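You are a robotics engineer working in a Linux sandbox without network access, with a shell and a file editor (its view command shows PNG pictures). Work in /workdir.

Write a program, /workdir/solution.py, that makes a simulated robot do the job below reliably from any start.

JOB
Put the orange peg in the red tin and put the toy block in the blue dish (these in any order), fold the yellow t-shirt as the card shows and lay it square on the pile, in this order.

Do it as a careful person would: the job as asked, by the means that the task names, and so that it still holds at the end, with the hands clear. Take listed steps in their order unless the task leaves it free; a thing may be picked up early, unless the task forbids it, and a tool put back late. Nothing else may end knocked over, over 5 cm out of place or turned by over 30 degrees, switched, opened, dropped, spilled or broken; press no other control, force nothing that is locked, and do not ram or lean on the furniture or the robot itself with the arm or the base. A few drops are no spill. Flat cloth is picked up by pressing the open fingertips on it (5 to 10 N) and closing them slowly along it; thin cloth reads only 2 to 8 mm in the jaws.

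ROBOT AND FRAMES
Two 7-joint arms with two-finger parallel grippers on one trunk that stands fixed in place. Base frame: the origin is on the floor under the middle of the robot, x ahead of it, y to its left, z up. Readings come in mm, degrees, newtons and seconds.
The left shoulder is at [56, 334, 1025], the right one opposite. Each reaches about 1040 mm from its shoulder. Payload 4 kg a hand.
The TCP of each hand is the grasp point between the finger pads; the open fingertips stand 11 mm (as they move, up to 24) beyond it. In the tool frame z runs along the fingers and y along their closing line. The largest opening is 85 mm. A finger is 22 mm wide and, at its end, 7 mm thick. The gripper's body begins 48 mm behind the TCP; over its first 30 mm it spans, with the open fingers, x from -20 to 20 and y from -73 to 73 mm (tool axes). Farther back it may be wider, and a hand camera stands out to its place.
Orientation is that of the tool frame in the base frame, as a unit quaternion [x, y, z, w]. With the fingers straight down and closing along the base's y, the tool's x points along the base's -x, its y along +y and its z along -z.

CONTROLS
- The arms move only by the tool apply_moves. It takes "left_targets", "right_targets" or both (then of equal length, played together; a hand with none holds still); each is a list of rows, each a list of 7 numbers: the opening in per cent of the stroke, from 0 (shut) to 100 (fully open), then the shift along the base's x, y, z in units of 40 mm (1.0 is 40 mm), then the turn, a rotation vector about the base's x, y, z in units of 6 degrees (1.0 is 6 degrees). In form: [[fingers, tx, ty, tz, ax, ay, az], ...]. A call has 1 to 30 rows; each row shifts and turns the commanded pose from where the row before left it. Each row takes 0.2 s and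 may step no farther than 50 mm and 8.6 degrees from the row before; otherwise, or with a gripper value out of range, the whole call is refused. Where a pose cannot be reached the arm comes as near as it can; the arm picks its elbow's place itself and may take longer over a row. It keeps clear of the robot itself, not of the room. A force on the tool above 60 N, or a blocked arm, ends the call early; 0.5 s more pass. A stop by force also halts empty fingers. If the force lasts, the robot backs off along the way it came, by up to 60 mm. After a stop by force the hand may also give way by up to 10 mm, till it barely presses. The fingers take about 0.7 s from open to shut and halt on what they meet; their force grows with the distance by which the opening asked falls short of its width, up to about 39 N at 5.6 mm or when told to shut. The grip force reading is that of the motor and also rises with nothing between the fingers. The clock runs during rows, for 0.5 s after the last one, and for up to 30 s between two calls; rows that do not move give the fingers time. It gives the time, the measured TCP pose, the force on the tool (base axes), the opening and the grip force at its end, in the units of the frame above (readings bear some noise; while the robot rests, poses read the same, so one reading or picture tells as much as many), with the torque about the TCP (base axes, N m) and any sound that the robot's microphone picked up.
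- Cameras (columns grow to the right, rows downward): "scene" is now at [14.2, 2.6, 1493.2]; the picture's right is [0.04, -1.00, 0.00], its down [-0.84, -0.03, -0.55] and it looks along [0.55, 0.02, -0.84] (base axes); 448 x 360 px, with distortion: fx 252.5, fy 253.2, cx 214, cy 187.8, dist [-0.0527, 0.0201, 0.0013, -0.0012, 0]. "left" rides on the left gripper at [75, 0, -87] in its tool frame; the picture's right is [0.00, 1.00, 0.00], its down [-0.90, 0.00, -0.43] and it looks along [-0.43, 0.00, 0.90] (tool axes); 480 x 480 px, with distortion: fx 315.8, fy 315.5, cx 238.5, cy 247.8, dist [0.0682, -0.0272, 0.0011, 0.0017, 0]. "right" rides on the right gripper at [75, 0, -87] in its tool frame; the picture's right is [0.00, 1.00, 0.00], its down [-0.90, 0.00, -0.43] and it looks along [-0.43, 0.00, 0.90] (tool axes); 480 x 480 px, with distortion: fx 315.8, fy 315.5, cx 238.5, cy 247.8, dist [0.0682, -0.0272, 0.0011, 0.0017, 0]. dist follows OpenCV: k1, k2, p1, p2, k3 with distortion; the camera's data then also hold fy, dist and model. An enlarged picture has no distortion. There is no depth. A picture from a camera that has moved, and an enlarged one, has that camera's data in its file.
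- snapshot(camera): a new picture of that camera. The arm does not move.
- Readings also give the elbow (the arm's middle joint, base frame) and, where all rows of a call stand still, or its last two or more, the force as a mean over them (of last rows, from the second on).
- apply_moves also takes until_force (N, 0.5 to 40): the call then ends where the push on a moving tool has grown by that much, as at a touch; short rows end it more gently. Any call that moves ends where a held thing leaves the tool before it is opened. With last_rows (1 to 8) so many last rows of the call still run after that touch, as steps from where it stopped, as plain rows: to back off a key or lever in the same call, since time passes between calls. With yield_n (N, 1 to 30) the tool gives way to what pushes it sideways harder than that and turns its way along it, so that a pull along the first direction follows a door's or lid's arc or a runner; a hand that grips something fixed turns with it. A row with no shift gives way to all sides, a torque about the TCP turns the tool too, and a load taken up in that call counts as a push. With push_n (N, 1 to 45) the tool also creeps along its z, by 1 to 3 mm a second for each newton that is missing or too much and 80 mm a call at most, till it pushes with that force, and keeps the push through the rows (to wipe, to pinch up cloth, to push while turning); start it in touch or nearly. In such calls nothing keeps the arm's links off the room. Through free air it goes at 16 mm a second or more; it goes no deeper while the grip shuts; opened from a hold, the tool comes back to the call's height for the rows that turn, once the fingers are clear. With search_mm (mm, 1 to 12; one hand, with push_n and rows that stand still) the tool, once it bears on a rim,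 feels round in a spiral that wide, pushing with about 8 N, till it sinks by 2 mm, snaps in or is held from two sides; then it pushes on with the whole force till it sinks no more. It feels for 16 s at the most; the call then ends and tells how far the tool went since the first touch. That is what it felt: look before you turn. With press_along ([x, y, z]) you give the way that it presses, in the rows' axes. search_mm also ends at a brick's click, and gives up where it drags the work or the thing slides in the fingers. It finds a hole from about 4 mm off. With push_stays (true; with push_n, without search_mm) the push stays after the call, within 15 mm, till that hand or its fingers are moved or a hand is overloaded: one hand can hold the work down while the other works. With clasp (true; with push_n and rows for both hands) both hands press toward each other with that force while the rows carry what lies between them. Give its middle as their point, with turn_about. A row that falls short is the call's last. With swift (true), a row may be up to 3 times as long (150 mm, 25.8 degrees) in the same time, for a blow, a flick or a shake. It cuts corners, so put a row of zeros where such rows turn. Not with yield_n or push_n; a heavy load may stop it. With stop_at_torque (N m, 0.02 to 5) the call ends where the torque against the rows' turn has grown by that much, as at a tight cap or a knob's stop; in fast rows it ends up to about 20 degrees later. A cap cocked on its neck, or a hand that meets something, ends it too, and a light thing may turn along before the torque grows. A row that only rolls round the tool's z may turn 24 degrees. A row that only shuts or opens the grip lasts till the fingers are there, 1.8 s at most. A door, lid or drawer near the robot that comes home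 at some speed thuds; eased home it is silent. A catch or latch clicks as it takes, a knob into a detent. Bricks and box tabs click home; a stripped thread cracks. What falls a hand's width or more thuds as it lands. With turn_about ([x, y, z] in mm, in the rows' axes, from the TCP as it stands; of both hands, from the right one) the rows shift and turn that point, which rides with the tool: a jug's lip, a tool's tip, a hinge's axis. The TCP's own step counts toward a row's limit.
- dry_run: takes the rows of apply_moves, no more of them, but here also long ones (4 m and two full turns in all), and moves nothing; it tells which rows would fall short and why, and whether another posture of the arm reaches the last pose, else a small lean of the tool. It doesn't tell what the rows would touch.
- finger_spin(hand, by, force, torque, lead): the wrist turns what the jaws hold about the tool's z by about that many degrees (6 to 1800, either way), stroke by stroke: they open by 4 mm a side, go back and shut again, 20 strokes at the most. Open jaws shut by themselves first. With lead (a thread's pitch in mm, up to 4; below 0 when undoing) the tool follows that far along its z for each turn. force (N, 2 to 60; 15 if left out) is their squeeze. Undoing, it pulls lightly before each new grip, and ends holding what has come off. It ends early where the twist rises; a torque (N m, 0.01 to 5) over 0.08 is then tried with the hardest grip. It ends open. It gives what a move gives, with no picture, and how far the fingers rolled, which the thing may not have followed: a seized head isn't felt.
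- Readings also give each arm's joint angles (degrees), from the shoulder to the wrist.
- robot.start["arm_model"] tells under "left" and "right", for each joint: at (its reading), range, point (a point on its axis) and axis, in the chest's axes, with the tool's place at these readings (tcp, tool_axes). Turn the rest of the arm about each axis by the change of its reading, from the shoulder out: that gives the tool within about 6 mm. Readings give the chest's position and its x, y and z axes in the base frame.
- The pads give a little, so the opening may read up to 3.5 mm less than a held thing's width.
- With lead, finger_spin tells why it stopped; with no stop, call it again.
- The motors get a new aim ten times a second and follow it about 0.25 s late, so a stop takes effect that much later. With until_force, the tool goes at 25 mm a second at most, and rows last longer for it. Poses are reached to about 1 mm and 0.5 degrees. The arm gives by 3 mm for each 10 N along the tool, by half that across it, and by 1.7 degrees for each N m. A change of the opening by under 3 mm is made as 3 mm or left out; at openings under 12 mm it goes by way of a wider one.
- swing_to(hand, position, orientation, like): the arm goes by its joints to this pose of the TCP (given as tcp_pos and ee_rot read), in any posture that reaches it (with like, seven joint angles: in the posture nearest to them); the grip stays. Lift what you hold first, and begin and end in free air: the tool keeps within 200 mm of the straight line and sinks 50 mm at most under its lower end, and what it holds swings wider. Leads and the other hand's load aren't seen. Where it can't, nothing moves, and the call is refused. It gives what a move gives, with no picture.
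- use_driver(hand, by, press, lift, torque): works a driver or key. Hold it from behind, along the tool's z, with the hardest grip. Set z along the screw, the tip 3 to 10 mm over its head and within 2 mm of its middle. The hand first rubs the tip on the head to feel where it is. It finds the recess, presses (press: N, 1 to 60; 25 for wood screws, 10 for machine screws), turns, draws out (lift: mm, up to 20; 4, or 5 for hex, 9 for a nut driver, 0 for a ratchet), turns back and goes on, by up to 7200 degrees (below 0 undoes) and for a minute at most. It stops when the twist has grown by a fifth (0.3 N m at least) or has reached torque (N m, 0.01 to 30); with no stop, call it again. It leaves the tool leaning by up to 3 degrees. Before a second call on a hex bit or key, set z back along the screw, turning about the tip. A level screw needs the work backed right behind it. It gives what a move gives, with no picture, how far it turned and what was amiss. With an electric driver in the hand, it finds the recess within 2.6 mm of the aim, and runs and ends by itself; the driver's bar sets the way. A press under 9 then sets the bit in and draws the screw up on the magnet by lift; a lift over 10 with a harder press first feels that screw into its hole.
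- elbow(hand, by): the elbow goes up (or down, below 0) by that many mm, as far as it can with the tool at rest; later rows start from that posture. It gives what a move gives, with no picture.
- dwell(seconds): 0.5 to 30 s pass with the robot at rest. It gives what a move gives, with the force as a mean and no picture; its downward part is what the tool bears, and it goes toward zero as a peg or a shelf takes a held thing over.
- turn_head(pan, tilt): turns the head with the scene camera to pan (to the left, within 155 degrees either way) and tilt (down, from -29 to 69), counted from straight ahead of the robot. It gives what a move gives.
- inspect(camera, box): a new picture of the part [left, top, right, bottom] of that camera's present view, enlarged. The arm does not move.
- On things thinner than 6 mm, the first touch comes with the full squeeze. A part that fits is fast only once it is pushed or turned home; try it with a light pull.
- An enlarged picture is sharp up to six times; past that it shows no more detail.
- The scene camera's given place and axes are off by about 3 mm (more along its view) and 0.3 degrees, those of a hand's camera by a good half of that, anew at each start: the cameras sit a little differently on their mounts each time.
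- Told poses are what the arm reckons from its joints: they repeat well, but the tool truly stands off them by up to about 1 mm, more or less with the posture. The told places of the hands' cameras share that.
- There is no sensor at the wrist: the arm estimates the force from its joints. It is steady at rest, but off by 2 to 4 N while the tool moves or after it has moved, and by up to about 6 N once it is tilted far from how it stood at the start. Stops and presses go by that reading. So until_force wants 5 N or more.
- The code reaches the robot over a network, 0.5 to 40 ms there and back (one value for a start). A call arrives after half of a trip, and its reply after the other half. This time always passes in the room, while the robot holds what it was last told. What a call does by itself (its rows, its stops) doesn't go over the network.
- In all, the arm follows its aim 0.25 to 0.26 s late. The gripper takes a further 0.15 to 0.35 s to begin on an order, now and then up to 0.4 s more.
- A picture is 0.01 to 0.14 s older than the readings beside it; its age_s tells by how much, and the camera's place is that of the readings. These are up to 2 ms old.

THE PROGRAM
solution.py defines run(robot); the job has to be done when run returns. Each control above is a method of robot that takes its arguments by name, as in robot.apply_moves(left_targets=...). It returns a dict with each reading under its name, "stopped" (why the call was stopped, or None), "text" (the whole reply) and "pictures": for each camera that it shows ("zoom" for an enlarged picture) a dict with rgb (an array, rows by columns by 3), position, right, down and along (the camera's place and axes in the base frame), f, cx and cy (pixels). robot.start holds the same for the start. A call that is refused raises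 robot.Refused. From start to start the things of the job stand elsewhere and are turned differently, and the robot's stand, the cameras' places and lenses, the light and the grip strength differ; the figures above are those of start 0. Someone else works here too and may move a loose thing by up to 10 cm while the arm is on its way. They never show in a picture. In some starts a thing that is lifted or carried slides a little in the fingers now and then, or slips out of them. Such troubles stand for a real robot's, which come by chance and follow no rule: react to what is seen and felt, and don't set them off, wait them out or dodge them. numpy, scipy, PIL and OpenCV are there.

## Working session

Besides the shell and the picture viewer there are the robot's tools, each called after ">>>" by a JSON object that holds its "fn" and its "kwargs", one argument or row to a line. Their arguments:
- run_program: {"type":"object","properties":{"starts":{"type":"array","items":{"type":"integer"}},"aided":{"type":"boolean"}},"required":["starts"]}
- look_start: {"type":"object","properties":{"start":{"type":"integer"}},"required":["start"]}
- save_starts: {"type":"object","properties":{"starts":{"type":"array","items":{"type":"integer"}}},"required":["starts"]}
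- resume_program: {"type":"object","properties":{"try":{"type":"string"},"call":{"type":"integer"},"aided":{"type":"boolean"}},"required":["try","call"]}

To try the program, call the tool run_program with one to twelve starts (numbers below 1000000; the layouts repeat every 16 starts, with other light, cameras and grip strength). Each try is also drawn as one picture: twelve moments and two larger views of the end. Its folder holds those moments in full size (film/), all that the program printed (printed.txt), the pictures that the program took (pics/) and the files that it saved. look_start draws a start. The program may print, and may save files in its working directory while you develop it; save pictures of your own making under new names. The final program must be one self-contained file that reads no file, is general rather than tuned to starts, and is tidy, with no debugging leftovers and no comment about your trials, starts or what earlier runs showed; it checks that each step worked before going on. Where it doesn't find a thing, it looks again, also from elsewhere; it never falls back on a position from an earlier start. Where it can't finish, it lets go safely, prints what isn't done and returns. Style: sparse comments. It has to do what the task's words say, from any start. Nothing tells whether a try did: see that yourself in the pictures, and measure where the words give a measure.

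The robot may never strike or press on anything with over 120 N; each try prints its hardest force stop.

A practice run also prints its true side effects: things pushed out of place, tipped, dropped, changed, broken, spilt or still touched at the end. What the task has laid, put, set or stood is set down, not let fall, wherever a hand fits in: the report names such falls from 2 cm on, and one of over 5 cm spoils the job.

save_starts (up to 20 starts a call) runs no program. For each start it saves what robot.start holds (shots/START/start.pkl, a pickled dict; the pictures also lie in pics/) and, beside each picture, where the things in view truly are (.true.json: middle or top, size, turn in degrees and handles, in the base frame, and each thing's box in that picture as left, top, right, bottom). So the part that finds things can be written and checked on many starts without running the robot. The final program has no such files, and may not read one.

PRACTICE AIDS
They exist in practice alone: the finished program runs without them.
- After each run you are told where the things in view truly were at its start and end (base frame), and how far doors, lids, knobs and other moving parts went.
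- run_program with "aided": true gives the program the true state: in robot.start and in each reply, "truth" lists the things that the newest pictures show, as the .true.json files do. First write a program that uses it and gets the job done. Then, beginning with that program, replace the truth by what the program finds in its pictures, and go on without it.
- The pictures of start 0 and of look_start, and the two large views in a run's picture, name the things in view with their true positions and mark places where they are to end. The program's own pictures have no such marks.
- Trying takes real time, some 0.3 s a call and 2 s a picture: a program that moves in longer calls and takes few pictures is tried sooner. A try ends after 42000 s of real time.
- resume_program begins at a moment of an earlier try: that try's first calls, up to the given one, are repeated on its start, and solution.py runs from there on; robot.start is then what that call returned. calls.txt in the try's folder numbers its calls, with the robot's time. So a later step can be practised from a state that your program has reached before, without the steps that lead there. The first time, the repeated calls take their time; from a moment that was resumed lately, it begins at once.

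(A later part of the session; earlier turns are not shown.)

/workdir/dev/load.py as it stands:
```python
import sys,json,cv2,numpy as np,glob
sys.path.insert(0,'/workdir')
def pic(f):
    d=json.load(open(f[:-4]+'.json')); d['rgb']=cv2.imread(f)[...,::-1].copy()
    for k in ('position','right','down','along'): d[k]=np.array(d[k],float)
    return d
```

>>> {"fn": "run_program", "kwargs": {
  "starts": [201,202,203,204,205,206,207,208,210,211,212,213]
}}

```text
start 201: the program ran to its end; ended at 418 s after 250 calls; force stops 0; side effects: none; picture: runs/129_start201/film.png
truly, at the start (base frame, mm): orange peg middle [451.0, 206.0, 748.0], turned -103.0 degrees; red tin top [655.0, 285.0, 744.0], turned -90.0 degrees; toy block middle [728.0, -354.0, 756.0], turned 131.0 degrees; blue dish top [695.0, -470.0, 744.0], turned -90.0 degrees; yellow t-shirt middle [626.0, -39.0, 742.0], its own corners (two of the hem, then the upper outer ends) [[418.0, 107.0, 742.0], [424.0, -194.0, 742.0], [732.0, -267.0, 743.0], [722.0, 193.0, 743.0]], the middle of its top edge [806.0, -35.0, 742.0], 100% lying open; folded green t-shirt middle [530.0, -430.0, 791.0], turned -90.0 degrees; folded cream t-shirt middle [532.0, -425.0, 770.0], turned -89.0 degrees; red tin middle [655.0, 285.0, 760.0], turned -90.0 degrees; folded blue t-shirt middle [527.0, -431.0, 750.0], turned -91.0 degrees; blue dish middle [695.0, -470.0, 750.0], turned -90.0 degrees
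truly, at the end (base frame, mm): orange peg middle [661.0, 284.0, 752.0], turned 171.0 degrees; red tin top [655.0, 285.0, 744.0], turned -90.0 degrees; toy block middle [696.0, -471.0, 760.0], turned 79.0 degrees; blue dish top [695.0, -470.0, 744.0], turned -90.0 degrees; yellow t-shirt middle [522.0, -422.0, 814.0], its own corners (two of the hem, then the upper outer ends) [[609.0, -393.0, 810.0], [571.0, -462.0, 812.0], [518.0, -389.0, 811.0], [543.0, -467.0, 824.0]], the middle of its top edge [620.0, -426.0, 804.0], 27% lying open; folded green t-shirt middle [531.0, -430.0, 791.0], turned -90.0 degrees; folded cream t-shirt middle [532.0, -425.0, 770.0], turned -89.0 degrees; folded blue t-shirt middle [527.0, -431.0, 750.0], turned -91.0 degrees; blue dish middle [695.0, -470.0, 750.0], turned -90.0 degrees; red tin middle [655.0, 285.0, 760.0], turned -90.0 degrees
Not done: folding the t-shirt on to the pile (the t-shirt lies on the pile, but it sticks out by 19 mm).

start 202: the program ran to its end; ended at 367 s after 225 calls; force stops 0; side effects: none; picture: runs/129_start202/film.png
truly, at the start (base frame, mm): orange peg middle [478.0, 402.0, 748.0], turned 177.0 degrees; red tin top [655.0, 285.0, 744.0], turned -90.0 degrees; toy block middle [766.0, -326.0, 756.0], turned 104.0 degrees; blue dish top [695.0, -470.0, 744.0], turned -90.0 degrees; yellow t-shirt middle [639.0, -38.0, 742.0], its own corners (two of the hem, then the upper outer ends) [[437.0, 116.0, 742.0], [431.0, -185.0, 742.0], [735.0, -270.0, 743.0], [744.0, 190.0, 743.0]], the middle of its top edge [819.0, -42.0, 742.0], 100% lying open; folded green t-shirt middle [530.0, -430.0, 791.0], turned -90.0 degrees; folded cream t-shirt middle [532.0, -425.0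, 770.0], turned -89.0 degrees; folded blue t-shirt middle [527.0, -431.0, 750.0], turned -91.0 degrees; red tin middle [655.0, 285.0, 760.0], turned -90.0 degrees; blue dish middle [695.0, -470.0, 750.0], turned -90.0 degrees
truly, at the end (base frame, mm): orange peg middle [659.0, 284.0, 752.0], turned 171.0 degrees; red tin top [655.0, 285.0, 744.0], turned -90.0 degrees; toy block middle [696.0, -471.0, 760.0], turned 78.0 degrees; blue dish top [695.0, -470.0, 744.0], turned -90.0 degrees; yellow t-shirt middle [520.0, -430.0, 812.0], its own corners (two of the hem, then the upper outer ends) [[598.0, -402.0, 810.0], [601.0, -463.0, 810.0], [535.0, -385.0, 810.0], [547.0, -473.0, 815.0]], the middle of its top edge [622.0, -419.0, 803.0], 29% lying open; folded green t-shirt middle [531.0, -430.0, 791.0], turned -90.0 degrees; folded cream t-shirt middle [532.0, -425.0, 770.0], turned -89.0 degrees; folded blue t-shirt middle [527.0, -431.0, 750.0], turned -91.0 degrees; blue dish middle [695.0, -470.0, 750.0], turned -90.0 degrees; red tin middle [655.0, 285.0, 760.0], turned -90.0 degrees

start 203: the program ran to its end; ended at 357 s after 225 calls; force stops 0; side effects: none; picture: runs/129_start203/film.png
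truly, at the start (base frame, mm): orange peg middle [473.0, 322.0, 748.0], turned -24.0 degrees; red tin top [655.0, 385.0, 744.0], turned -90.0 degrees; toy block middle [561.0, -155.0, 756.0], turned -71.0 degrees; blue dish top [770.0, -289.0, 744.0], turned 100.0 degrees; yellow t-shirt middle [625.0, 40.0, 742.0], its own corners (two of the hem, then the upper outer ends) [[420.0, 191.0, 742.0], [420.0, -111.0, 743.0], [726.0, -190.0, 743.0], [726.0, 270.0, 743.0]], the middle of its top edge [805.0, 40.0, 742.0], 100% lying open; folded green t-shirt middle [531.0, -330.0, 791.0], turned -90.0 degrees; folded cream t-shirt middle [532.0, -325.0, 770.0], turned -89.0 degrees; folded blue t-shirt middle [527.0, -331.0, 750.0], turned -91.0 degrees; red tin middle [655.0, 385.0, 760.0], turned -90.0 degrees; blue dish middle [770.0, -289.0, 750.0], turned 100.0 degrees
truly, at the end (base frame, mm): orange peg middle [657.0, 384.0, 752.0], turned 8.0 degrees; red tin top [655.0, 385.0, 744.0], turned -90.0 degrees; toy block middle [769.0, -291.0, 760.0], turned -86.0 degrees; blue dish top [770.0, -289.0, 744.0], turned 100.0 degrees; yellow t-shirt middle [516.0, -341.0, 813.0], its own corners (two of the hem, then the upper outer ends) [[594.0, -310.0, 814.0], [604.0, -368.0, 811.0], [517.0, -287.0, 810.0], [524.0, -391.0, 814.0]], the middle of its top edge [608.0, -338.0, 810.0], 27% lying open; folded green t-shirt middle [531.0, -330.0, 791.0], turned -90.0 degrees; folded cream t-shirt middle [532.0, -325.0, 770.0], turned -89.0 degrees; folded blue t-shirt middle [527.0, -331.0, 750.0], turned -91.0 degrees; red tin middle [655.0, 385.0, 760.0], turned -90.0 degrees

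start 204: the program ran to its end; ended at 364 s after 225 calls; force stops 0; side effects: none; picture: runs/129_start204/film.png
truly, at the start (base frame, mm): orange peg middle [522.0, 347.0, 748.0], turned -69.0 degrees; red tin top [655.0, 385.0, 744.0], turned -90.0 degrees; toy block middle [722.0, -219.0, 756.0], turned 92.0 degrees; blue dish top [744.0, -325.0, 744.0], turned -180.0 degrees; yellow t-shirt middle [624.0, 67.0, 742.0], its own corners (two of the hem, then the upper outer ends) [[416.0, 213.0, 742.0], [422.0, -88.0, 742.0], [730.0, -161.0, 743.0], [720.0, 299.0, 743.0]], the middle of its top edge [804.0, 71.0, 742.0], 100% lying open; folded green t-shirt middle [546.0, -338.0, 791.0], turned -86.0 degrees; folded cream t-shirt middle [546.0, -330.0, 770.0], turned -85.0 degrees; folded blue t-shirt middle [542.0, -338.0, 750.0], turned -87.0 degrees; blue dish middle [744.0, -325.0, 750.0], turned -180.0 degrees; red tin middle [655.0, 385.0, 760.0], turned -90.0 degrees
truly, at the end (base frame, mm): orange peg middle [657.0, 382.0, 752.0], turned 1.0 degrees; red tin top [655.0, 385.0, 744.0], turned -90.0 degrees; toy block middle [745.0, -326.0, 760.0], turned 0.0 degrees; blue dish top [744.0, -325.0, 744.0], turned -180.0 degrees; yellow t-shirt middle [538.0, -343.0, 813.0], its own corners (two of the hem, then the upper outer ends) [[615.0, -316.0, 810.0], [627.0, -369.0, 810.0], [542.0, -296.0, 810.0], [552.0, -388.0, 813.0]], the middle of its top edge [633.0, -330.0, 805.0], 27% lying open; folded green t-shirt middle [546.0, -338.0, 791.0], turned -86.0 degrees; folded cream t-shirt middle [546.0, -330.0, 770.0], turned -85.0 degrees; folded blue t-shirt middle [542.0, -338.0, 750.0], turned -87.0 degrees; red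 tin middle [655.0, 385.0, 760.0], turned -90.0 degrees

start 205: the program ran to its end; ended at 370 s after 227 calls; force stops 0; side effects: none; picture: runs/129_start205/film.png
truly, at the start (base frame, mm): orange peg middle [599.0, 328.0, 748.0], turned 24.0 degrees; red tin top [568.0, 482.0, 744.0], turned -106.0 degrees; toy block middle [725.0, -206.0, 756.0], turned 108.0 degrees; blue dish top [695.0, -320.0, 744.0], turned -90.0 degrees; yellow t-shirt middle [625.0, 90.0, 742.0], its own corners (two of the hem, then the upper outer ends) [[420.0, 241.0, 742.0], [420.0, -61.0, 743.0], [726.0, -140.0, 743.0], [726.0, 320.0, 743.0]], the middle of its top edge [805.0, 90.0, 742.0], 100% lying open; folded green t-shirt middle [530.0, -280.0, 791.0], turned -90.0 degrees; folded cream t-shirt middle [532.0, -275.0, 770.0], turned -89.0 degrees; red tin middle [568.0, 482.0, 760.0], turned -106.0 degrees; folded blue t-shirt middle [527.0, -281.0, 750.0], turned -91.0 degrees; blue dish middle [695.0, -320.0, 750.0], turned -90.0 degrees
truly, at the end (base frame, mm): orange peg middle [573.0, 479.0, 752.0], turned 16.0 degrees; red tin top [568.0, 482.0, 744.0], turned -106.0 degrees; toy block middle [694.0, -321.0, 760.0], turned -179.0 degrees; blue dish top [695.0, -320.0, 744.0], turned -90.0 degrees; yellow t-shirt middle [521.0, -282.0, 813.0], its own corners (two of the hem, then the upper outer ends) [[605.0, -262.0, 811.0], [609.0, -319.0, 811.0], [535.0, -249.0, 809.0], [523.0, -322.0, 814.0]], the middle of its top edge [614.0, -280.0, 811.0], 27% lying open; red tin middle [568.0, 482.0, 760.0], turned -106.0 degrees; folded green t-shirt middle [531.0, -280.0, 791.0], turned -90.0 degrees; folded cream t-shirt middle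 [532.0, -275.0, 770.0], turned -89.0 degrees; folded blue t-shirt middle [527.0, -281.0, 750.0], turned -91.0 degrees; blue dish middle [695.0, -320.0, 750.0], turned -90.0 degrees

start 206: the program ran to its end; ended at 459 s after 272 calls; force stops 0; side effects: none; picture: runs/129_start206/film.png
truly, at the start (base frame, mm): orange peg middle [550.0, 394.0, 748.0], turned -68.0 degrees; red tin top [655.0, 435.0, 744.0], turned -90.0 degrees; toy block middle [727.0, -188.0, 756.0], turned 77.0 degrees; blue dish top [695.0, -320.0, 744.0], turned -90.0 degrees; yellow t-shirt middle [622.0, 119.0, 742.0], its own corners (two of the hem, then the upper outer ends) [[415.0, 267.0, 742.0], [419.0, -34.0, 742.0], [726.0, -110.0, 743.0], [720.0, 350.0, 743.0]], the middle of its top edge [802.0, 121.0, 742.0], 100% lying open; folded green t-shirt middle [530.0, -280.0, 791.0], turned -90.0 degrees; folded cream t-shirt middle [532.0, -275.0, 770.0], turned -89.0 degrees; folded blue t-shirt middle [527.0, -281.0, 750.0], turned -91.0 degrees; blue dish middle [695.0, -320.0, 750.0], turned -90.0 degrees; red tin middle [655.0, 435.0, 760.0], turned -90.0 degrees
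truly, at the end (base frame, mm): orange peg middle [657.0, 434.0, 752.0], turned 5.0 degrees; red tin top [655.0, 435.0, 744.0], turned -90.0 degrees; toy block middle [694.0, -320.0, 760.0], turned 92.0 degrees; blue dish top [695.0, -320.0, 744.0], turned -90.0 degrees; yellow t-shirt middle [522.0, -270.0, 813.0], its own corners (two of the hem, then the upper outer ends) [[614.0, -253.0, 810.0], [596.0, -317.0, 812.0], [549.0, -241.0, 812.0], [549.0, -306.0, 818.0]], the middle of its top edge [609.0, -274.0, 807.0], 27% lying open; red tin middle [655.0, 435.0, 760.0], turned -90.0 degrees; folded green t-shirt middle [531.0, -280.0, 791.0], turned -90.0 degrees; folded cream t-shirt middle [532.0, -275.0, 770.0], turned -89.0 degrees; folded blue t-shirt middle [527.0, -281.0, 750.0], turned -91.0 degrees; blue dish middle [695.0, -320.0, 750.0], turned -90.0 degrees

start 207: the program ran to its end; ended at 385 s after 232 calls; force stops 0; side effects: none; picture: runs/129_start207/film.png
truly, at the start (base frame, mm): orange peg middle [517.0, 438.0, 748.0], turned 131.0 degrees; red tin top [655.0, 385.0, 744.0], turned -90.0 degrees; toy block middle [728.0, -273.0, 756.0], turned -43.0 degrees; blue dish top [695.0, -370.0, 744.0], turned -90.0 degrees; yellow t-shirt middle [633.0, 58.0, 742.0], its own corners (two of the hem, then the upper outer ends) [[441.0, 224.0, 742.0], [416.0, -76.0, 742.0], [715.0, -180.0, 743.0], [752.0, 279.0, 743.0]], the middle of its top edge [812.0, 43.0, 742.0], 100% lying open; red tin middle [655.0, 385.0, 760.0], turned -90.0 degrees; folded green t-shirt middle [531.0, -330.0, 791.0], turned -90.0 degrees; folded cream t-shirt middle [532.0, -325.0, 770.0], turned -89.0 degrees; folded blue t-shirt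 middle [527.0, -331.0, 750.0], turned -91.0 degrees
truly, at the end (base frame, mm): orange peg middle [660.0, 385.0, 752.0], turned -171.0 degrees; red tin top [655.0, 385.0, 744.0], turned -90.0 degrees; toy block middle [695.0, -371.0, 760.0], turned -93.0 degrees; blue dish top [695.0, -370.0, 744.0], turned -90.0 degrees; yellow t-shirt middle [518.0, -333.0, 813.0], its own corners (two of the hem, then the upper outer ends) [[601.0, -312.0, 810.0], [605.0, -379.0, 811.0], [527.0, -286.0, 810.0], [532.0, -368.0, 811.0]], the middle of its top edge [613.0, -329.0, 808.0], 27% lying open; folded green t-shirt middle [531.0, -330.0, 791.0], turned -90.0 degrees; folded cream t-shirt middle [532.0, -325.0, 770.0], turned -89.0 degrees; folded blue t-shirt middle [527.0, -331.0, 750.0], turned -91.0 degrees; red tin middle [655.0, 385.0, 760.0], turned -90.0 degrees; blue dish middle [695.0, -370.0, 750.0], turned -90.0 degrees

start 208: the program ran to its end; ended at 377 s after 227 calls; force stops 0; side effects: none; picture: runs/129_start208/film.png
truly, at the start (base frame, mm): orange peg middle [529.0, 347.0, 748.0], turned -12.0 degrees; red tin top [655.0, 435.0, 744.0], turned -90.0 degrees; toy block middle [752.0, -198.0, 756.0], turned -147.0 degrees; blue dish top [695.0, -320.0, 744.0], turned -90.0 degrees; yellow t-shirt middle [640.0, 113.0, 742.0], its own corners (two of the hem, then the upper outer ends) [[443.0, 274.0, 742.0], [427.0, -27.0, 742.0], [729.0, -123.0, 743.0], [753.0, 337.0, 743.0]], the middle of its top edge [820.0, 103.0, 742.0], 100% lying open; red tin middle [655.0, 435.0, 760.0], turned -90.0 degrees; folded green t-shirt middle [530.0, -280.0, 791.0], turned -90.0 degrees; folded cream t-shirt middle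 [532.0, -275.0, 770.0], turned -89.0 degrees; folded blue t-shirt middle [527.0, -281.0, 750.0], turned -91.0 degrees
truly, at the end (base frame, mm): orange peg middle [656.0, 432.0, 752.0], turned 6.0 degrees; red tin top [655.0, 435.0, 744.0], turned -90.0 degrees; toy block middle [696.0, -320.0, 760.0], turned -179.0 degrees; blue dish top [695.0, -320.0, 744.0], turned -90.0 degrees; yellow t-shirt middle [517.0, -280.0, 813.0], its own corners (two of the hem, then the upper outer ends) [[604.0, -258.0, 811.0], [603.0, -310.0, 814.0], [505.0, -230.0, 812.0], [546.0, -314.0, 814.0]], the middle of its top edge [611.0, -288.0, 808.0], 27% lying open; red tin middle [655.0, 435.0, 760.0], turned -90.0 degrees; folded green t-shirt middle [531.0, -280.0, 791.0], turned -90.0 degrees; folded cream t-shirt middle [532.0, -275.0, 770.0], turned -89.0 degrees; folded blue t-shirt middle [527.0, -281.0, 750.0], turned -91.0 degrees; blue dish middle [695.0, -320.0, 750.0], turned -90.0 degrees

start 210: the program ran to its end; ended at 380 s after 236 calls; force stops 0; side effects: none; picture: runs/129_start210/film.png
truly, at the start (base frame, mm): orange peg middle [471.0, 389.0, 748.0], turned 29.0 degrees; red tin top [655.0, 385.0, 744.0], turned -90.0 degrees; toy block middle [770.0, -219.0, 756.0], turned -109.0 degrees; blue dish top [695.0, -370.0, 744.0], turned -90.0 degrees; yellow t-shirt middle [641.0, 57.0, 742.0], its own corners (two of the hem, then the upper outer ends) [[442.0, 216.0, 742.0], [430.0, -85.0, 742.0], [732.0, -177.0, 743.0], [751.0, 283.0, 743.0]], the middle of its top edge [821.0, 50.0, 742.0], 100% lying open; folded green t-shirt middle [531.0, -330.0, 791.0], turned -90.0 degrees; folded cream t-shirt middle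 [532.0, -325.0, 770.0], turned -89.0 degrees; folded blue t-shirt middle [527.0, -331.0, 750.0], turned -91.0 degrees; blue dish middle [695.0, -370.0, 750.0], turned -90.0 degrees; red tin middle [655.0, 385.0, 760.0], turned -90.0 degrees
truly, at the end (base frame, mm): orange peg middle [657.0, 386.0, 752.0], turned 3.0 degrees; red tin top [655.0, 385.0, 744.0], turned -90.0 degrees; toy block middle [694.0, -370.0, 760.0], turned -93.0 degrees; blue dish top [695.0, -370.0, 744.0], turned -90.0 degrees; yellow t-shirt middle [526.0, -328.0, 812.0], its own corners (two of the hem, then the upper outer ends) [[619.0, -310.0, 811.0], [615.0, -362.0, 810.0], [537.0, -286.0, 809.0], [532.0, -375.0, 814.0]], the middle of its top edge [621.0, -326.0, 810.0], 28% lying open; folded green t-shirt middle [531.0, -330.0, 791.0], turned -90.0 degrees; folded cream t-shirt middle [532.0, -325.0, 770.0], turned -89.0 degrees; folded blue t-shirt middle [527.0, -331.0, 750.0], turned -91.0 degrees; red tin middle [655.0, 385.0, 760.0], turned -90.0 degrees; blue dish middle [695.0, -370.0, 750.0], turned -90.0 degrees

start 211: the program ran to its end; ended at 368 s after 225 calls; force stops 0; side effects: none; picture: runs/129_start211/film.png
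truly, at the start (base frame, mm): orange peg middle [500.0, 358.0, 748.0], turned 108.0 degrees; red tin top [705.0, 385.0, 744.0], turned -90.0 degrees; toy block middle [663.0, -162.0, 756.0], turned 6.0 degrees; blue dish top [745.0, -370.0, 744.0], turned -90.0 degrees; yellow t-shirt middle [688.0, 54.0, 742.0], its own corners (two of the hem, then the upper outer ends) [[482.0, 203.0, 742.0], [484.0, -98.0, 743.0], [790.0, -176.0, 743.0], [787.0, 285.0, 743.0]], the middle of its top edge [868.0, 55.0, 742.0], 100% lying open; folded green t-shirt middle [580.0, -330.0, 791.0], turned -90.0 degrees; folded cream t-shirt middle [582.0, -325.0, 770.0], turned -89.0 degrees; folded blue t-shirt middle [577.0, -331.0, 750.0], turned -91.0 degrees; red tin middle [705.0, 385.0, 760.0], turned -90.0 degrees
truly, at the end (base frame, mm): orange peg middle [707.0, 383.0, 752.0], turned -179.0 degrees; red tin top [705.0, 385.0, 744.0], turned -90.0 degrees; toy block middle [742.0, -370.0, 760.0], turned 87.0 degrees; blue dish top [745.0, -370.0, 744.0], turned -90.0 degrees; yellow t-shirt middle [571.0, -330.0, 812.0], its own corners (two of the hem, then the upper outer ends) [[655.0, -308.0, 812.0], [661.0, -372.0, 810.0], [585.0, -290.0, 810.0], [584.0, -380.0, 814.0]], the middle of its top edge [670.0, -334.0, 811.0], 27% lying open; folded green t-shirt middle [581.0, -330.0, 791.0], turned -90.0 degrees; folded cream t-shirt middle [582.0, -325.0, 770.0], turned -89.0 degrees; folded blue t-shirt middle [577.0, -331.0, 750.0], turned -91.0 degrees; red tin middle [705.0, 385.0, 760.0], turned -90.0 degrees; blue dish middle [745.0, -370.0, 750.0], turned -90.0 degrees

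start 212: the program ran to its end; ended at 391 s after 232 calls; force stops 0; side effects: none; picture: runs/129_start212/film.png
truly, at the start (base frame, mm): orange peg middle [518.0, 287.0, 748.0], turned 12.0 degrees; red tin top [655.0, 385.0, 744.0], turned -90.0 degrees; toy block middle [693.0, -256.0, 756.0], turned 173.0 degrees; blue dish top [695.0, -370.0, 744.0], turned -90.0 degrees; yellow t-shirt middle [616.0, 59.0, 742.0], its own corners (two of the hem, then the upper outer ends) [[406.0, 202.0, 742.0], [416.0, -99.0, 742.0], [725.0, -167.0, 743.0], [709.0, 293.0, 743.0]], the middle of its top edge [796.0, 65.0, 742.0], 100% lying open; red tin middle [655.0, 385.0, 760.0], turned -90.0 degrees; folded green t-shirt middle [530.0, -330.0, 791.0], turned -90.0 degrees; folded cream t-shirt middle [532.0, -325.0, 770.0], turned -89.0 degrees; folded blue t-shirt middle [527.0, -331.0, 750.0], turned -91.0 degrees
truly, at the end (base frame, mm): orange peg middle [656.0, 386.0, 752.0], turned 3.0 degrees; red tin top [655.0, 385.0, 744.0], turned -90.0 degrees; toy block middle [695.0, -372.0, 760.0], turned 86.0 degrees; blue dish top [695.0, -370.0, 744.0], turned -90.0 degrees; yellow t-shirt middle [519.0, -328.0, 814.0], its own corners (two of the hem, then the upper outer ends) [[592.0, -306.0, 809.0], [587.0, -366.0, 812.0], [523.0, -283.0, 812.0], [542.0, -358.0, 822.0]], the middle of its top edge [617.0, -328.0, 803.0], 27% lying open; folded green t-shirt middle [531.0, -330.0, 791.0], turned -90.0 degrees; folded cream t-shirt middle [532.0, -325.0, 770.0], turned -89.0 degrees; folded blue t-shirt middle [527.0, -331.0, 750.0], turned -91.0 degrees; red tin middle [655.0, 385.0, 760.0], turned -90.0 degrees; blue dish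 middle [695.0, -370.0, 750.0], turned -90.0 degrees

start 213: the program ran to its end; ended at 369 s after 225 calls; force stops 0; side effects: none; picture: runs/129_start213/film.png
truly, at the start (base frame, mm): orange peg middle [545.0, 478.0, 748.0], turned -103.0 degrees; red tin top [655.0, 385.0, 744.0], turned -90.0 degrees; toy block middle [713.0, -223.0, 756.0], turned 2.0 degrees; blue dish top [695.0, -370.0, 744.0], turned -90.0 degrees; yellow t-shirt middle [629.0, 51.0, 742.0], its own corners (two of the hem, then the upper outer ends) [[437.0, 217.0, 742.0], [412.0, -83.0, 742.0], [711.0, -187.0, 743.0], [748.0, 272.0, 743.0]], the middle of its top edge [808.0, 36.0, 742.0], 100% lying open; red tin middle [655.0, 385.0, 760.0], turned -90.0 degrees; folded green t-shirt middle [530.0, -330.0, 791.0], turned -90.0 degrees; folded cream t-shirt middle [532.0, -325.0, 770.0], turned -89.0 degrees; folded blue t-shirt middle [527.0, -331.0, 750.0], turned -91.0 degrees; blue dish middle [695.0, -370.0, 750.0], turned -90.0 degrees
truly, at the end (base frame, mm): orange peg middle [658.0, 386.0, 752.0], turned -180.0 degrees; red tin top [655.0, 385.0, 744.0], turned -90.0 degrees; toy block middle [695.0, -370.0, 760.0], turned -3.0 degrees; blue dish top [695.0, -370.0, 744.0], turned -90.0 degrees; yellow t-shirt middle [516.0, -330.0, 813.0], its own corners (two of the hem, then the upper outer ends) [[584.0, -312.0, 811.0], [596.0, -343.0, 810.0], [536.0, -285.0, 812.0], [536.0, -361.0, 814.0]], the middle of its top edge [608.0, -331.0, 808.0], 27% lying open; folded green t-shirt middle [531.0, -330.0, 791.0], turned -90.0 degrees; folded cream t-shirt middle [532.0, -325.0, 770.0], turned -89.0 degrees; folded blue t-shirt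 middle [527.0, -331.0, 750.0], turned -91.0 degrees; red tin middle [655.0, 385.0, 760.0], turned -90.0 degrees; blue dish middle [695.0, -370.0, 750.0], turned -90.0 degrees
```

```bash
cd /workdir && python3 dev/fin2.py 129
```

```text
201 near/far/right/left [ 2  6 -7 20] 197 x 187 turn -6 fill 0.90
202 near/far/right/left [0 6 7 5] 200 x 185 turn 4 fill 0.93
203 near/far/right/left [  0 -10  13 -14] 187 x 178 turn 0 fill 0.92
204 near/far/right/left [-4  0  6 -5] 195 x 179 turn 1 fill 0.91
205 near/far/right/left [-2 -2  1  2] 196 x 180 turn -2 fill 0.91
206 near/far/right/left [ 0  0  0 14] 190 x 189 turn -6 fill 0.90
207 near/far/right/left [ 0 -8  7  2] 190 x 188 turn 1 fill 0.93
208 near/far/right/left [ 0 -4 -3 -3] 194 x 173 turn -2 fill 0.90
210 near/far/right/left [-8  4 -2  6] 192 x 178 turn -4 fill 0.92
211 near/far/right/left [-2 -2  3  0] 196 x 175 turn -3 fill 0.93
212 near/far/right/left [-2 -4  0  4] 190 x 182 turn 2 fill 0.94
213 near/far/right/left [  2 -10   2   5] 190 x 182 turn 3 fill 0.92
```

View /tmp/a.png

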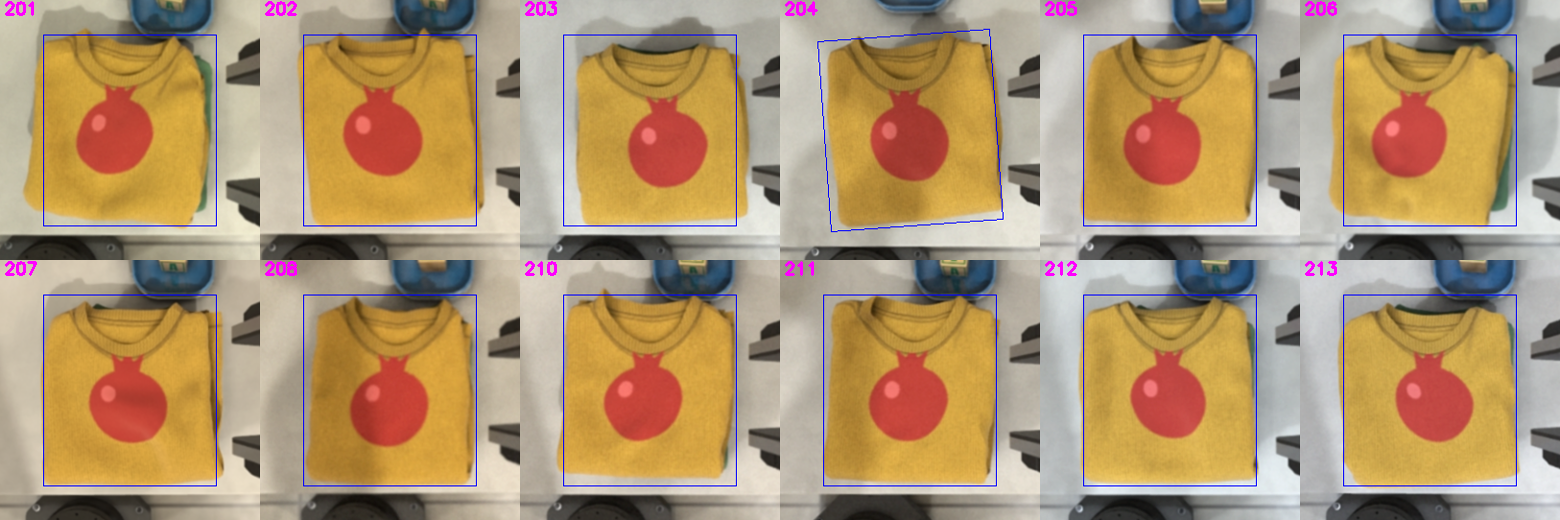

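```bash
cd /workdir && python3 dev/big.py 129:201 129:206 129:203 129:207; cat dev/story.py | head -40; sed -n 900,1302p solution.py
```

```text
import sys,re; sys.path[:0]=['/workdir/dev','/workdir']
from load import *
from solution import *
# usage: story.py RUN starts...: every picture of the shirt on the table, as plans
rows=[]
for s in sys.argv[2:]:
    r=f'/workdir/runs/{sys.argv[1]}_start{s}'; row=[]
    for f in sorted(glob.glob(r+'/pics/*.png')):
        p=pic(f)
        if int(f.split('/')[-1][:3])<90 or not ('zoom' in f or ('right' in f and p['position'][2]>1020)): continue
        plan=Plan(p,np.array([600,20,0.]),260); m=plan.shirt()
        if m.sum()<22000: continue
        c=plan.points(m).mean(0); im=Plan(p,np.array([590,c[1],0]),215).rgb[::-1,::-1,::-1][:,45:-45].copy()
        im=cv2.resize(cv2.convertScaleAbs(im,alpha=min(2,225/max(1,np.percentile(im[...,2],97)))),(173,219),interpolation=cv2.INTER_AREA)
        cv2.putText(im,s+' '+f.split('/')[-1][:5],(4,14),0,.45,(255,0,255),1); row.append(im)
    while len(row)%9: row.append(row[0]*0)
    rows+=[np.hstack(row[i:i+9]) for i in range(0,len(row),9)]
cv2.imwrite('/tmp/a.png',np.vstack(rows))
    if not take(rig, pinches):
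        return
    spots = [rig.tip(hand) + p.nib() for hand, p in pinches.items()]
    half = np.linalg.norm(spots[0] - spots[1]) / 2
    drop = np.mean([(spot - p.edge) @ shirt.axis for spot, p in zip(spots, pinches.values())]) + SHOULDER[0] - 16
    near = edge - 30 + COLLAR[0] - drop
    far = near + drop + 55

    def both(x, height, lean=26, tilt=0, wider=5, swing=0):
        while True:
            rots = {hand: attitude(heading(-side * (90 + swing)), lean, tilt) for hand, side in SIDE.items()}
            poses = {hand: ([x, lane + SIDE[hand] * (half + wider), TABLE + height] + rot.apply([10, 0, 0]), rot)
                     for hand, rot in rots.items()}
            if tilt > 60 or max(stretch(hand, *poses[hand]) for hand in SIDE) < REACH:
                return poses
            tilt += 1

    if carry(rig, [{hand: (rig.tip(hand) - 15 * X + 55 * Z, None) for hand in SIDE}, both(min(far - 105, 680), 235),
                   both(far - 40, drop + 30), both(far, drop + 30)], 35):
        rig.now = rig.robot.dwell(seconds=1.5)
        # Dragging the hem spreads its corners; the last swing of the jaws tips the collar toward the robot.
        carry(rig, [both(far - 10, drop), both(far - 70, drop - 25), both(far - 130, drop - 60),
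                    both(far - 205, drop - 130, 20), both(near + 65, 66, 14, 0, 9), both(near + 15, 18, 8, 5, 9),
                    both(near + 5, 9, 8, 10, 9, 5), both(near + 2, 8, 8, 18, 9, 24)], 49)
    if not rig.holds(*SIDE):
        set_everything_down(rig)
        return
    let_go(rig, {hand: heading(180 - side * 45) for hand, side in SIDE.items()}, 40, 14)
    rig.shift({hand: 60 * X + 60 * Z for hand in SIDE})


def brush_collar(rig, shirt):
    paths = {}
    for hand, side in SIDE.items():
        rot = attitude(-shirt.out(side), 36)
        line = level(shirt.hem, TABLE) + 48 * shirt.out(side) + rot.apply([11, 0, 0])
        paths[hand] = [(line + along * shirt.axis + height * Z, rot)
                       for along, height in ((215, 30), (220, 7), (272, 7), (295, 25), (330, 45))]
    brush(rig, paths)


def brush_sleeve(rig, shirt, hand):
    start, tip = (level(shirt.at(point, SIDE[hand]), TABLE) for point in ((255, 95), CUFF_TOP))
    rot = attitude(sideways(unit(tip - start), X))
    brush(rig, {hand: [(start + k * (tip - start) + height * Z, rot)
                       for k, height in ((0, 30), (0.05, 12), (0.5, 10), (1, 10), (1.1, 45))]})


def beside(plan, shirt, side):
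    """The cloth's points in the shirt's own measures: from the hem, and out to one side."""
    return (plan.points(plan.shirt()) - shirt.hem) @ np.stack([shirt.axis, shirt.out(side)], 1)


def cuff_pinch(shirt, side, sleeve):
    """A pinch on a cuff, so near its tip that the shoulder's edge stays taut."""
    tip, low = (sleeve[np.argmax(sleeve @ way)] for way in ((0.28, 0.96), (-0.5, 0.87)))
    way = unit(CUFF_LOW - CUFF_TOP + 2 * (low - tip))
    edge = tip + 13 * way
    axes = np.stack([shirt.axis, shirt.out(side)])
    return Pinch(shirt.hem + edge @ axes, sideways(way @ axes, axes[1]), way @ axes, 0, depth=21)


def tuck(rig, hand, place, out, bulge):
    """Roll a fold that stands out from its place back in."""
    p = Pinch(place, out, sideways(out, X), 0, 0)
    spots = [level(place + aside * out, TABLE + height) for aside, height in
             ((bulge + 22, 30), (bulge + 20, 5), (7, 6), (-15, 13), (-40, 19), (-45, 45))]
    brush(rig, {hand: [p.reaching(hand, *spots).pose(spot) for spot in spots]})


def fold_side(rig, shirt, hand, half):
    """Fold one side in, first near the hem and then by the cuff."""
    side, out, middle = SIDE[hand], shirt.out(SIDE[hand]), shirt.at((200, 0))
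    line, error, flat = shirt.hem + half * out, np.zeros(3), None
    for _ in range(6):
        own = beside(scene_plan(rig, middle), shirt, side)
        sleeve, seam = own[own[:, 0] > 170], own[np.abs(own[:, 0] - 45) < 8, 1]
        if not (len(sleeve) and len(seam)):
            raise Trouble("the t-shirt no longer lies open")
        flat = flat or cuff_pinch(shirt, side, sleeve)
        if seam.max() > half + 38:
            seen = shirt.hem + 45 * shirt.axis + seam.max() * out
            p = Pinch(seen, out, sideways(out, X), 0, depth=27)
            q = p.mirrored(line, out, tilt=10)
            p.lean = max(p.reaching(hand, p.spot() + Z * 40).lean,
                         q.reaching(hand, q.spot() + 15 * q.out + Z * 20).lean)
            if take(rig, {hand: p}):
                error = p.edge - seen
                q = p.mirrored(line + error - 5 * out, out, tilt=10)
                carry(rig, arch(rig, {hand: p}, {hand: q}, 10))
                let_go(rig, {hand: q.out}, 12, slack=22)
        elif sleeve[:, 1].max() > half + 40:
            p = cuff_pinch(shirt, side, sleeve)
            p.edge = p.edge + error
            if take(rig, {hand: p}):
                q = replace(flat, edge=flat.edge + error).mirrored(line + error + CUFF_SLACK * out, out, depth=p.depth)
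                carry(rig, arch(rig, {hand: p}, {hand: q}, 10 if side > 0 else 15))
                let_go(rig, {hand: q.out}, 10, slack=22, twist=True)
        else:
            return
    raise Trouble("a side of the t-shirt could not be folded in")


def straighten_side(rig, shirt, hand, half):
    """Tuck a folded side in at its middle, and then wherever it bulges."""
    out, along, bulge = shirt.out(SIDE[hand]), 130, 20
    for _ in range(4):
        tuck(rig, hand, shirt.hem + along * shirt.axis + half * out, out, bulge)
        own = beside(scene_plan(rig, shirt.at((200, 0))), shirt, SIDE[hand])
        own = own[own[:, 0] < 320]
        bulge = own[:, 1].max(initial=0) - half
        if bulge < 9:
            return
        along = max(20, np.median(own[own[:, 1] > half + bulge - 2, 0]))
    if bulge > 25:
        raise Trouble("a side of the t-shirt does not stay folded")


def end_pinches(box, cloth, end, band, apart, slant, **style):
    """Two pinches on one end (1 far, -1 near) of the folded shirt."""
    pinches = {}
    for hand, side in SIDE.items():
        way, aside = box.axis * end, across(box.axis) * side
        own = (cloth - box.middle) @ np.stack([way, aside], 1)
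        ends = np.concatenate([half[half[:, 0] > half[:, 0].max() - band, 1]
                               for half in (own[own[:, 1] > 0], own[own[:, 1] < 0])])
        v = (ends.min() + ends.max()) / 2 + min(apart, box.width - 45) / 2
        u = own[np.abs(own[:, 1] - v + 6) < 12, 0].max(initial=0)
        out = way * np.cos(np.radians(slant)) + aside * np.sin(np.radians(slant))
        p = Pinch(box.middle + u * way + v * aside, out, sideways(out, -aside), **style)
        p.edge = p.edge + p.depth * (out @ aside) * aside
        pinches[hand] = p
    return pinches


def collar_offsets(rig, expected, axis):
    """How far each side of the collar's end lies from where it is expected, as the hands see it."""
    axes, views = np.stack([axis, across(axis)]), []
    for camera in SIDE:
        plan = Plan(rig.snapshot(camera), expected, 130)
        patches = [plan.points(blob) for blob in blobs(plan.mask("shirt"), 2)]
        if sum(map(len, patches)) > 1000:
            own = (np.concatenate(patches) - expected) @ axes.T
            own = own[np.argsort(own[:, 0])]
            own = own[own[:, 0] < own[15, 0] + 42]
            middle = (own[:, 1].min() + own[:, 1].max()) / 2
            tips = np.array([own[side * (own[:, 1] - middle) >= 0][:30].mean(0) for side in SIDE.values()])
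            tips[:, 1] = (tips[:, 1].mean() + middle) / 2
            views.append(tips)
    offsets = np.mean(views, 0) if views else np.zeros((2, 2))
    common = offsets.mean(0)
    return dict(zip(SIDE, (np.clip(common, (-20, -30), (20, 30)) + np.clip(offsets - common, -5, 5)) @ axes))


def fold_hem(rig, box, cloth, edge):
    """Draw the collar on to the table and bring the hem up to it."""
    spine = level(np.linalg.eigh(np.cov(cloth[:, :2].T))[1][:, 1])
    box = replace(box, axis=spine * np.sign(spine[0]))
    for slant in range(8, 52, 2):
        pinches = end_pinches(box, cloth, 1, band=50, apart=130, slant=slant, lean=38, depth=26, tilt=6, thickness=6)
        if all(stretch(hand, *p.pose(p.spot() + p.out * 18 + Z * 45)) < REACH for hand, p in pinches.items()):
            break
    if not take(rig, pinches, aim=False):
        return
    hem = np.mean([p.edge for p in pinches.values()], 0)
    collar = hem - box.axis * (COLLAR[0] - 7)
    draw = box.axis * max(0, edge + 42 - collar[0])
    ends = {}
    for hand, p in pinches.items():
        ends[hand] = q = p.mirrored((hem + collar + HEM_TO_COLLAR_TIPS * box.axis) / 2, box.axis, tilt=10)
        q.edge = q.edge + draw + across(box.axis) * SIDE[hand]
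    drawn = {hand: (rig.tip(hand) + draw + Z * 10, turn(-Y, draw[0] / 4) * rig.rot(hand)) for hand in SIDE}
    if carry(rig, [drawn], 15) and carry(rig, arch(rig, pinches, ends, 34, 0.98)):
        offsets = collar_offsets(rig, collar + draw, box.axis)
        rig.shift({hand: offset - Z * 14 for hand, offset in offsets.items()}, 10)
        let_go(rig, {hand: q.out for hand, q in ends.items()}, 22)
    else:
        set_everything_down(rig)


def layer_dropped(rig, axis):
    """True if cloth droops on the near side of the raised hands."""
    middle = (rig.tip("left") + rig.tip("right")) / 2
    plan = Plan(rig.survey(middle - 50 * axis, 130), middle, 130, middle[2])
    cloth = plan.points(morph(plan.mask("shirt"), cv2.MORPH_OPEN, 2))
    return np.count_nonzero((middle - cloth) @ axis > 35) > 700


def fold_overhang(rig, pile):
    """How far the shirt's fold stands out over the pile's near edge."""
    near = pile.middle - pile.axis * pile.length / 2
    plan = Plan(rig.survey(near, 120), near, 120, near[2] + 3)
    return edge_offset(plan, plan.shirt(), near, -pile.axis, 70, 55) or 0


def drape(rig, pile, poses, length):
    """Lay the hanging shirt over the pile's near edge, draw it on and brush its collar end forward."""
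    def arc(room):
        # It is laid only a little short: cloth can't be pushed back, and a long overhang drags the pile along.
        angles, radii = np.radians([0, 18, 34, 47, 62, 73, 82]), length - np.array([32, 30, 22, 17, 16, 16, 16])
        return [poses(-room, length + 25, 10), poses(-room, length - 30, 10),
                *(poses(r * np.sin(a), r * np.cos(a), 10 + 20 * np.sin(a)) for a, r in zip(angles, radii))]

    if carry(rig, arc(HANGING_ROOM)) and fold_overhang(rig, pile) < -8:
        # The fold has landed on top of the pile, where it gets tucked under.
        length -= 8
        carry(rig, [poses(0.65 * length, 0.65 * length, 20), poses(30, length + 33, 10), *arc(HANGING_ROOM + 25)])
    forward = length - 17
    for _ in range(6):
        over = fold_overhang(rig, pile)
        if over <= 0:
            break
        forward = min(forward + max(over + 2, 6), length + 28)
        carry(rig, [poses(forward, 19, 30)], 8)
    carry(rig, [poses(forward, 12, 10)])
    rig.jaws({hand: 3 * rig.width(hand) + 10 for hand in SIDE})
    for _ in range(5):
        forward += 11
        rig.move({hand: [pose] for hand, pose in poses(forward, 12, 10).items()})
        if fold_overhang(rig, pile) < -10:
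            break
    rig.move({hand: [pose] for hand, pose in poses(forward + 10, 62, 0).items()}, 18)
    rig.shake(*SIDE)


def turn_on_to_pile(rig, box, cloth, pile, edge, tilt):
    """Hang the folded shirt by its shoulders and lay it on the pile, away from the robot; False if it stayed."""
    # The longer the folded shirt, the farther back its hem lies, and the pinch has to take that too.
    depth = np.clip(box.length - 147, 54, 70)
    pinches = end_pinches(box, cloth, -1, band=5, apart=92, slant=3, lean=36, depth=depth, tilt=tilt, thickness=8)
    for p in pinches.values():
        overhang = max(0, edge + 18 - p.edge[0])
        p.edge, p.depth = p.edge - overhang * p.out, max(30, p.depth - overhang)
    if not take(rig, pinches, aim=False, newtons=8):
        return False
    grips = {hand: rig.tip(hand) + p.nib() - box.middle for hand, p in pinches.items()}
    drop = box.length / 2 - np.mean([grip @ box.axis for grip in grips.values()])
    fold, top = box.middle + box.axis * box.length / 2, pile.middle[2]
    near = pile.middle - pile.axis * pile.length / 2

    def both(base, axis, forward, z, k, trail=0):
        """The hands `forward` of the fold's place `base`, k of the way through their turn, the fingers trailing."""
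        poses = {}
        for hand, p in pinches.items():
            facing = heading(bearing(axis) - SIDE[hand] * (93 - 11 * k))
            aside = grips[hand] @ across(box.axis) + SIDE[hand] * 3 * k
            spot = level(base + forward * axis + aside * across(axis), z)
            q = replace(p, facing=facing, out=sideways(facing, -axis), tilt=p.tilt * max(0, 1 - 1.5 * k) - trail)
            q = q.reaching(hand, spot + Z * 8)
            if q.lean > 46 and trail > 0:
                return both(base, axis, forward, z, k, trail - 2)
            poses[hand] = q.pose(spot)
        return poses

    def raised(degrees):
        a = np.radians(degrees)
        return both(fold, box.axis, -drop * np.cos(a), TABLE + 5 + 0.95 * drop * np.sin(a), degrees / 180)

    def on_pile(forward, height, trail):
        return both(near, pile.axis, forward, top + height, 1, trail)

    if not carry(rig, [raised(15), raised(30)]) or layer_dropped(rig, box.axis):
        back = [raised(15), both(fold, box.axis, 8 - drop, TABLE + 14, 0)]
        rig.go({hand: [pose[hand] for pose in back] for hand in SIDE}, 20)
        let_go(rig, {hand: p.out for hand, p in pinches.items()}, 30)
        return False
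    hanging = FOLDED_LENGTH - (box.length - drop)
    if not carry(rig, [raised(50), raised(75), both(fold, box.axis, -30, top + hanging + 25, 0.7),
                       on_pile(-HANGING_ROOM, hanging + 25, 10)]):
        raise Trouble("the folded t-shirt slipped from the fingers")
    drape(rig, pile, on_pile, hanging)
    return True


def shirt_on_pile(rig, pile):
    """The shirt's points and box in the pile's axes, and its overhang: near and right, then far and left."""
    rig.park()
    plan = plan_from_above(rig, pile.middle, pile.middle[2] + 10, 380)
    cloth, red = plan.points(plan.shirt()), plan.points(plan.mask("red"))
    if len(cloth) < 10000 or np.count_nonzero(pile.distance(red) == 0) < 800:
        raise Trouble("the t-shirt does not lie front up on the pile")
    own = (cloth - pile.middle) @ np.stack([pile.axis, across(pile.axis), Z], 1)
    over = np.array([-own.min(0), own.max(0)])[:, :2] - (pile.length / 2, pile.width / 2)
    return own, box_round(own).along(X), over


def pat(rig, pile, own, side, short):
    """Push what hangs over one side of the pile back on to it, stopping `short` of its edge."""
    out, beyond = side * across(pile.axis), side * own[:, 1] - pile.width / 2
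    along = np.clip(np.median(own[beyond > beyond.max() - 4, 0]), -45, 45)
    place = pile.middle + along * pile.axis + pile.width / 2 * out
    clear, rot = beyond.max() + 27, attitude(across(pile.axis))
    steps = (clear, 40), (clear, -10), (22, -10), (16, 0), (short, 1), (short + 12, 3), (clear, 50)
    brush(rig, {"right": [(place + aside * out + height * Z, rot) for aside, height in steps]}, 55)


def finish_on_pile(rig, pile):
    """Stroke the shirt smooth, pat it square with the pile, and check its size, edges and shape."""
    own, box, over = shirt_on_pile(rig, pile)
    for outward in (16 if box.width < pile.width + 12 else 6, 3, 3):
        ahead = np.clip(8 + (over[0, 0] - over[1, 0]) / 2, 0, 22)
        forward = {hand: ahead + side * np.clip(1.5 * bearing(box.axis), -13, 13) for hand, side in SIDE.items()}
        stroke(rig, pile.middle + 15 * pile.axis + 19 * Z, pile.axis, forward, outward)
        own, box, over = shirt_on_pile(rig, pile)
        if over[0, 0] - over[1, 0] < 14 and abs(bearing(box.axis)) < 6:
            break
    for _ in range(3):
        right, left = over[:, 1]
        if max(right, left) < 9 or abs(left - right) < 5:
            break
        pat(rig, pile, own, np.sign(left - right), np.clip((right + left) / 2 - 8, 0, 8))
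        own, box, over = shirt_on_pile(rig, pile)
    off = np.abs([*over, (box.length - pile.length, box.width - pile.width)]).max()
    if off > 25:
        raise Trouble(f"the t-shirt lies on the pile, but its size or an edge is {off:.0f} mm off")
    if over.max() > 15:
        raise Trouble(f"the t-shirt lies on the pile, but it sticks out by {over.max():.0f} mm")
    if len(own) < 0.87 * box.length * box.width:
        raise Trouble("the t-shirt lies on the pile, but it is not square")


def fold_shirt(rig):
    pile = measure_pile(rig)
    align_scene(rig, pile)
    tin = search_for(rig, TIN, 1)
    shirt = spread_shirt(rig, np.array([630, 40, TABLE]))
    edge = table_edge(rig.survey(shirt.hem, 250), shirt.hem)
    lane = max(pile.corners()[:, 1].max() + CUFF_TOP[1] + 28, min(0, tin.corners()[:, 1].min() - CUFF_TOP[1] - 15))
    middle = np.array([edge + 190, lane, TABLE])
    for _ in range(3):
        if shirt.face_up:
            turn_face_down(rig, shirt, lane, edge)
            shirt = spread_shirt(rig, middle)
    if shirt.face_up:
        raise Trouble("the t-shirt could not be turned face down")
    for hand in 2 * list(SIDE):
        if hand in shirt.flipped_sleeves:
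            brush_sleeve(rig, shirt, hand)
            shirt = spread_shirt(rig, middle)
    if shirt.collar_fallen():
        brush_collar(rig, shirt)
        shirt = spread_shirt(rig, middle)
    if shirt.collar_fallen():
        raise Trouble("the collar could not be laid flat")

    for step in (fold_side, straighten_side):
        for hand in SIDE:
            step(rig, shirt, hand, pile.width / 2 - FOLD_BULGE)

    box, cloth = outline_from_above(rig, shirt.at((200, 0)), TABLE + 6)
    for _ in range(3):
        if box.length > 260:
            fold_hem(rig, box, cloth, edge)
            box, cloth = outline_from_above(rig, middle - 60 * X, TABLE + 8)
    if not 180 < box.length <= 260:
        raise Trouble("the hem could not be brought up to the collar")

    pile = measure_pile(rig)
    for tilt in (15, 20, 24):
        if turn_on_to_pile(rig, box, cloth, pile, edge, tilt):
            finish_on_pile(rig, pile)
            return
        box, cloth = outline_from_above(rig, box.middle, TABLE + 8)
    raise Trouble("the folded t-shirt could not be lifted")


# The job

def set_everything_down(rig):
    """Lower whatever the hands hold until it rests, and open them."""
    full = [hand for hand in SIDE if rig.holds(hand)]
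    if full:
        rig.shift({hand: X * max(0, NEAREST + 80 - rig.tip(hand)[0]) for hand in full})
        rig.move({hand: [(level(rig.tip(hand), TABLE + 8), None)] for hand in full}, 10, until_force=8)
        rig.jaws({hand: min(rig.width(hand) + 20, 85) for hand in full}, 3)
        rig.shift({hand: Z * 80 for hand in full})
        rig.shake(*full)


def get_ready(rig):
    rig.now = rig.robot.turn_head(pan=0, tilt=50)
    rig.scene = rig.snapshot("scene")
    for hand in SIDE:
        rig.unwind(hand)


def attempt(rig, name, step, *arguments):
    """Do a step; if it fails, say so and let go."""
    try:
        step(rig, *arguments)
    except (Trouble, rig.robot.Refused) as trouble:
        print(f"Not done: {name} ({trouble}).")
        with suppress(Trouble, rig.robot.Refused):
            set_everything_down(rig)


def run(robot):
    rig = Rig(robot)
    attempt(rig, "bringing the arms to rest", get_ready)
    attempt(rig, "putting the peg in the tin", stow, PEG, TIN, 1)
    attempt(rig, "putting the block in the dish", stow, BLOCK, DISH, -1)
    attempt(rig, "folding the t-shirt on to the pile", fold_shirt)
    attempt(rig, "taking the hands clear", Rig.park)
```

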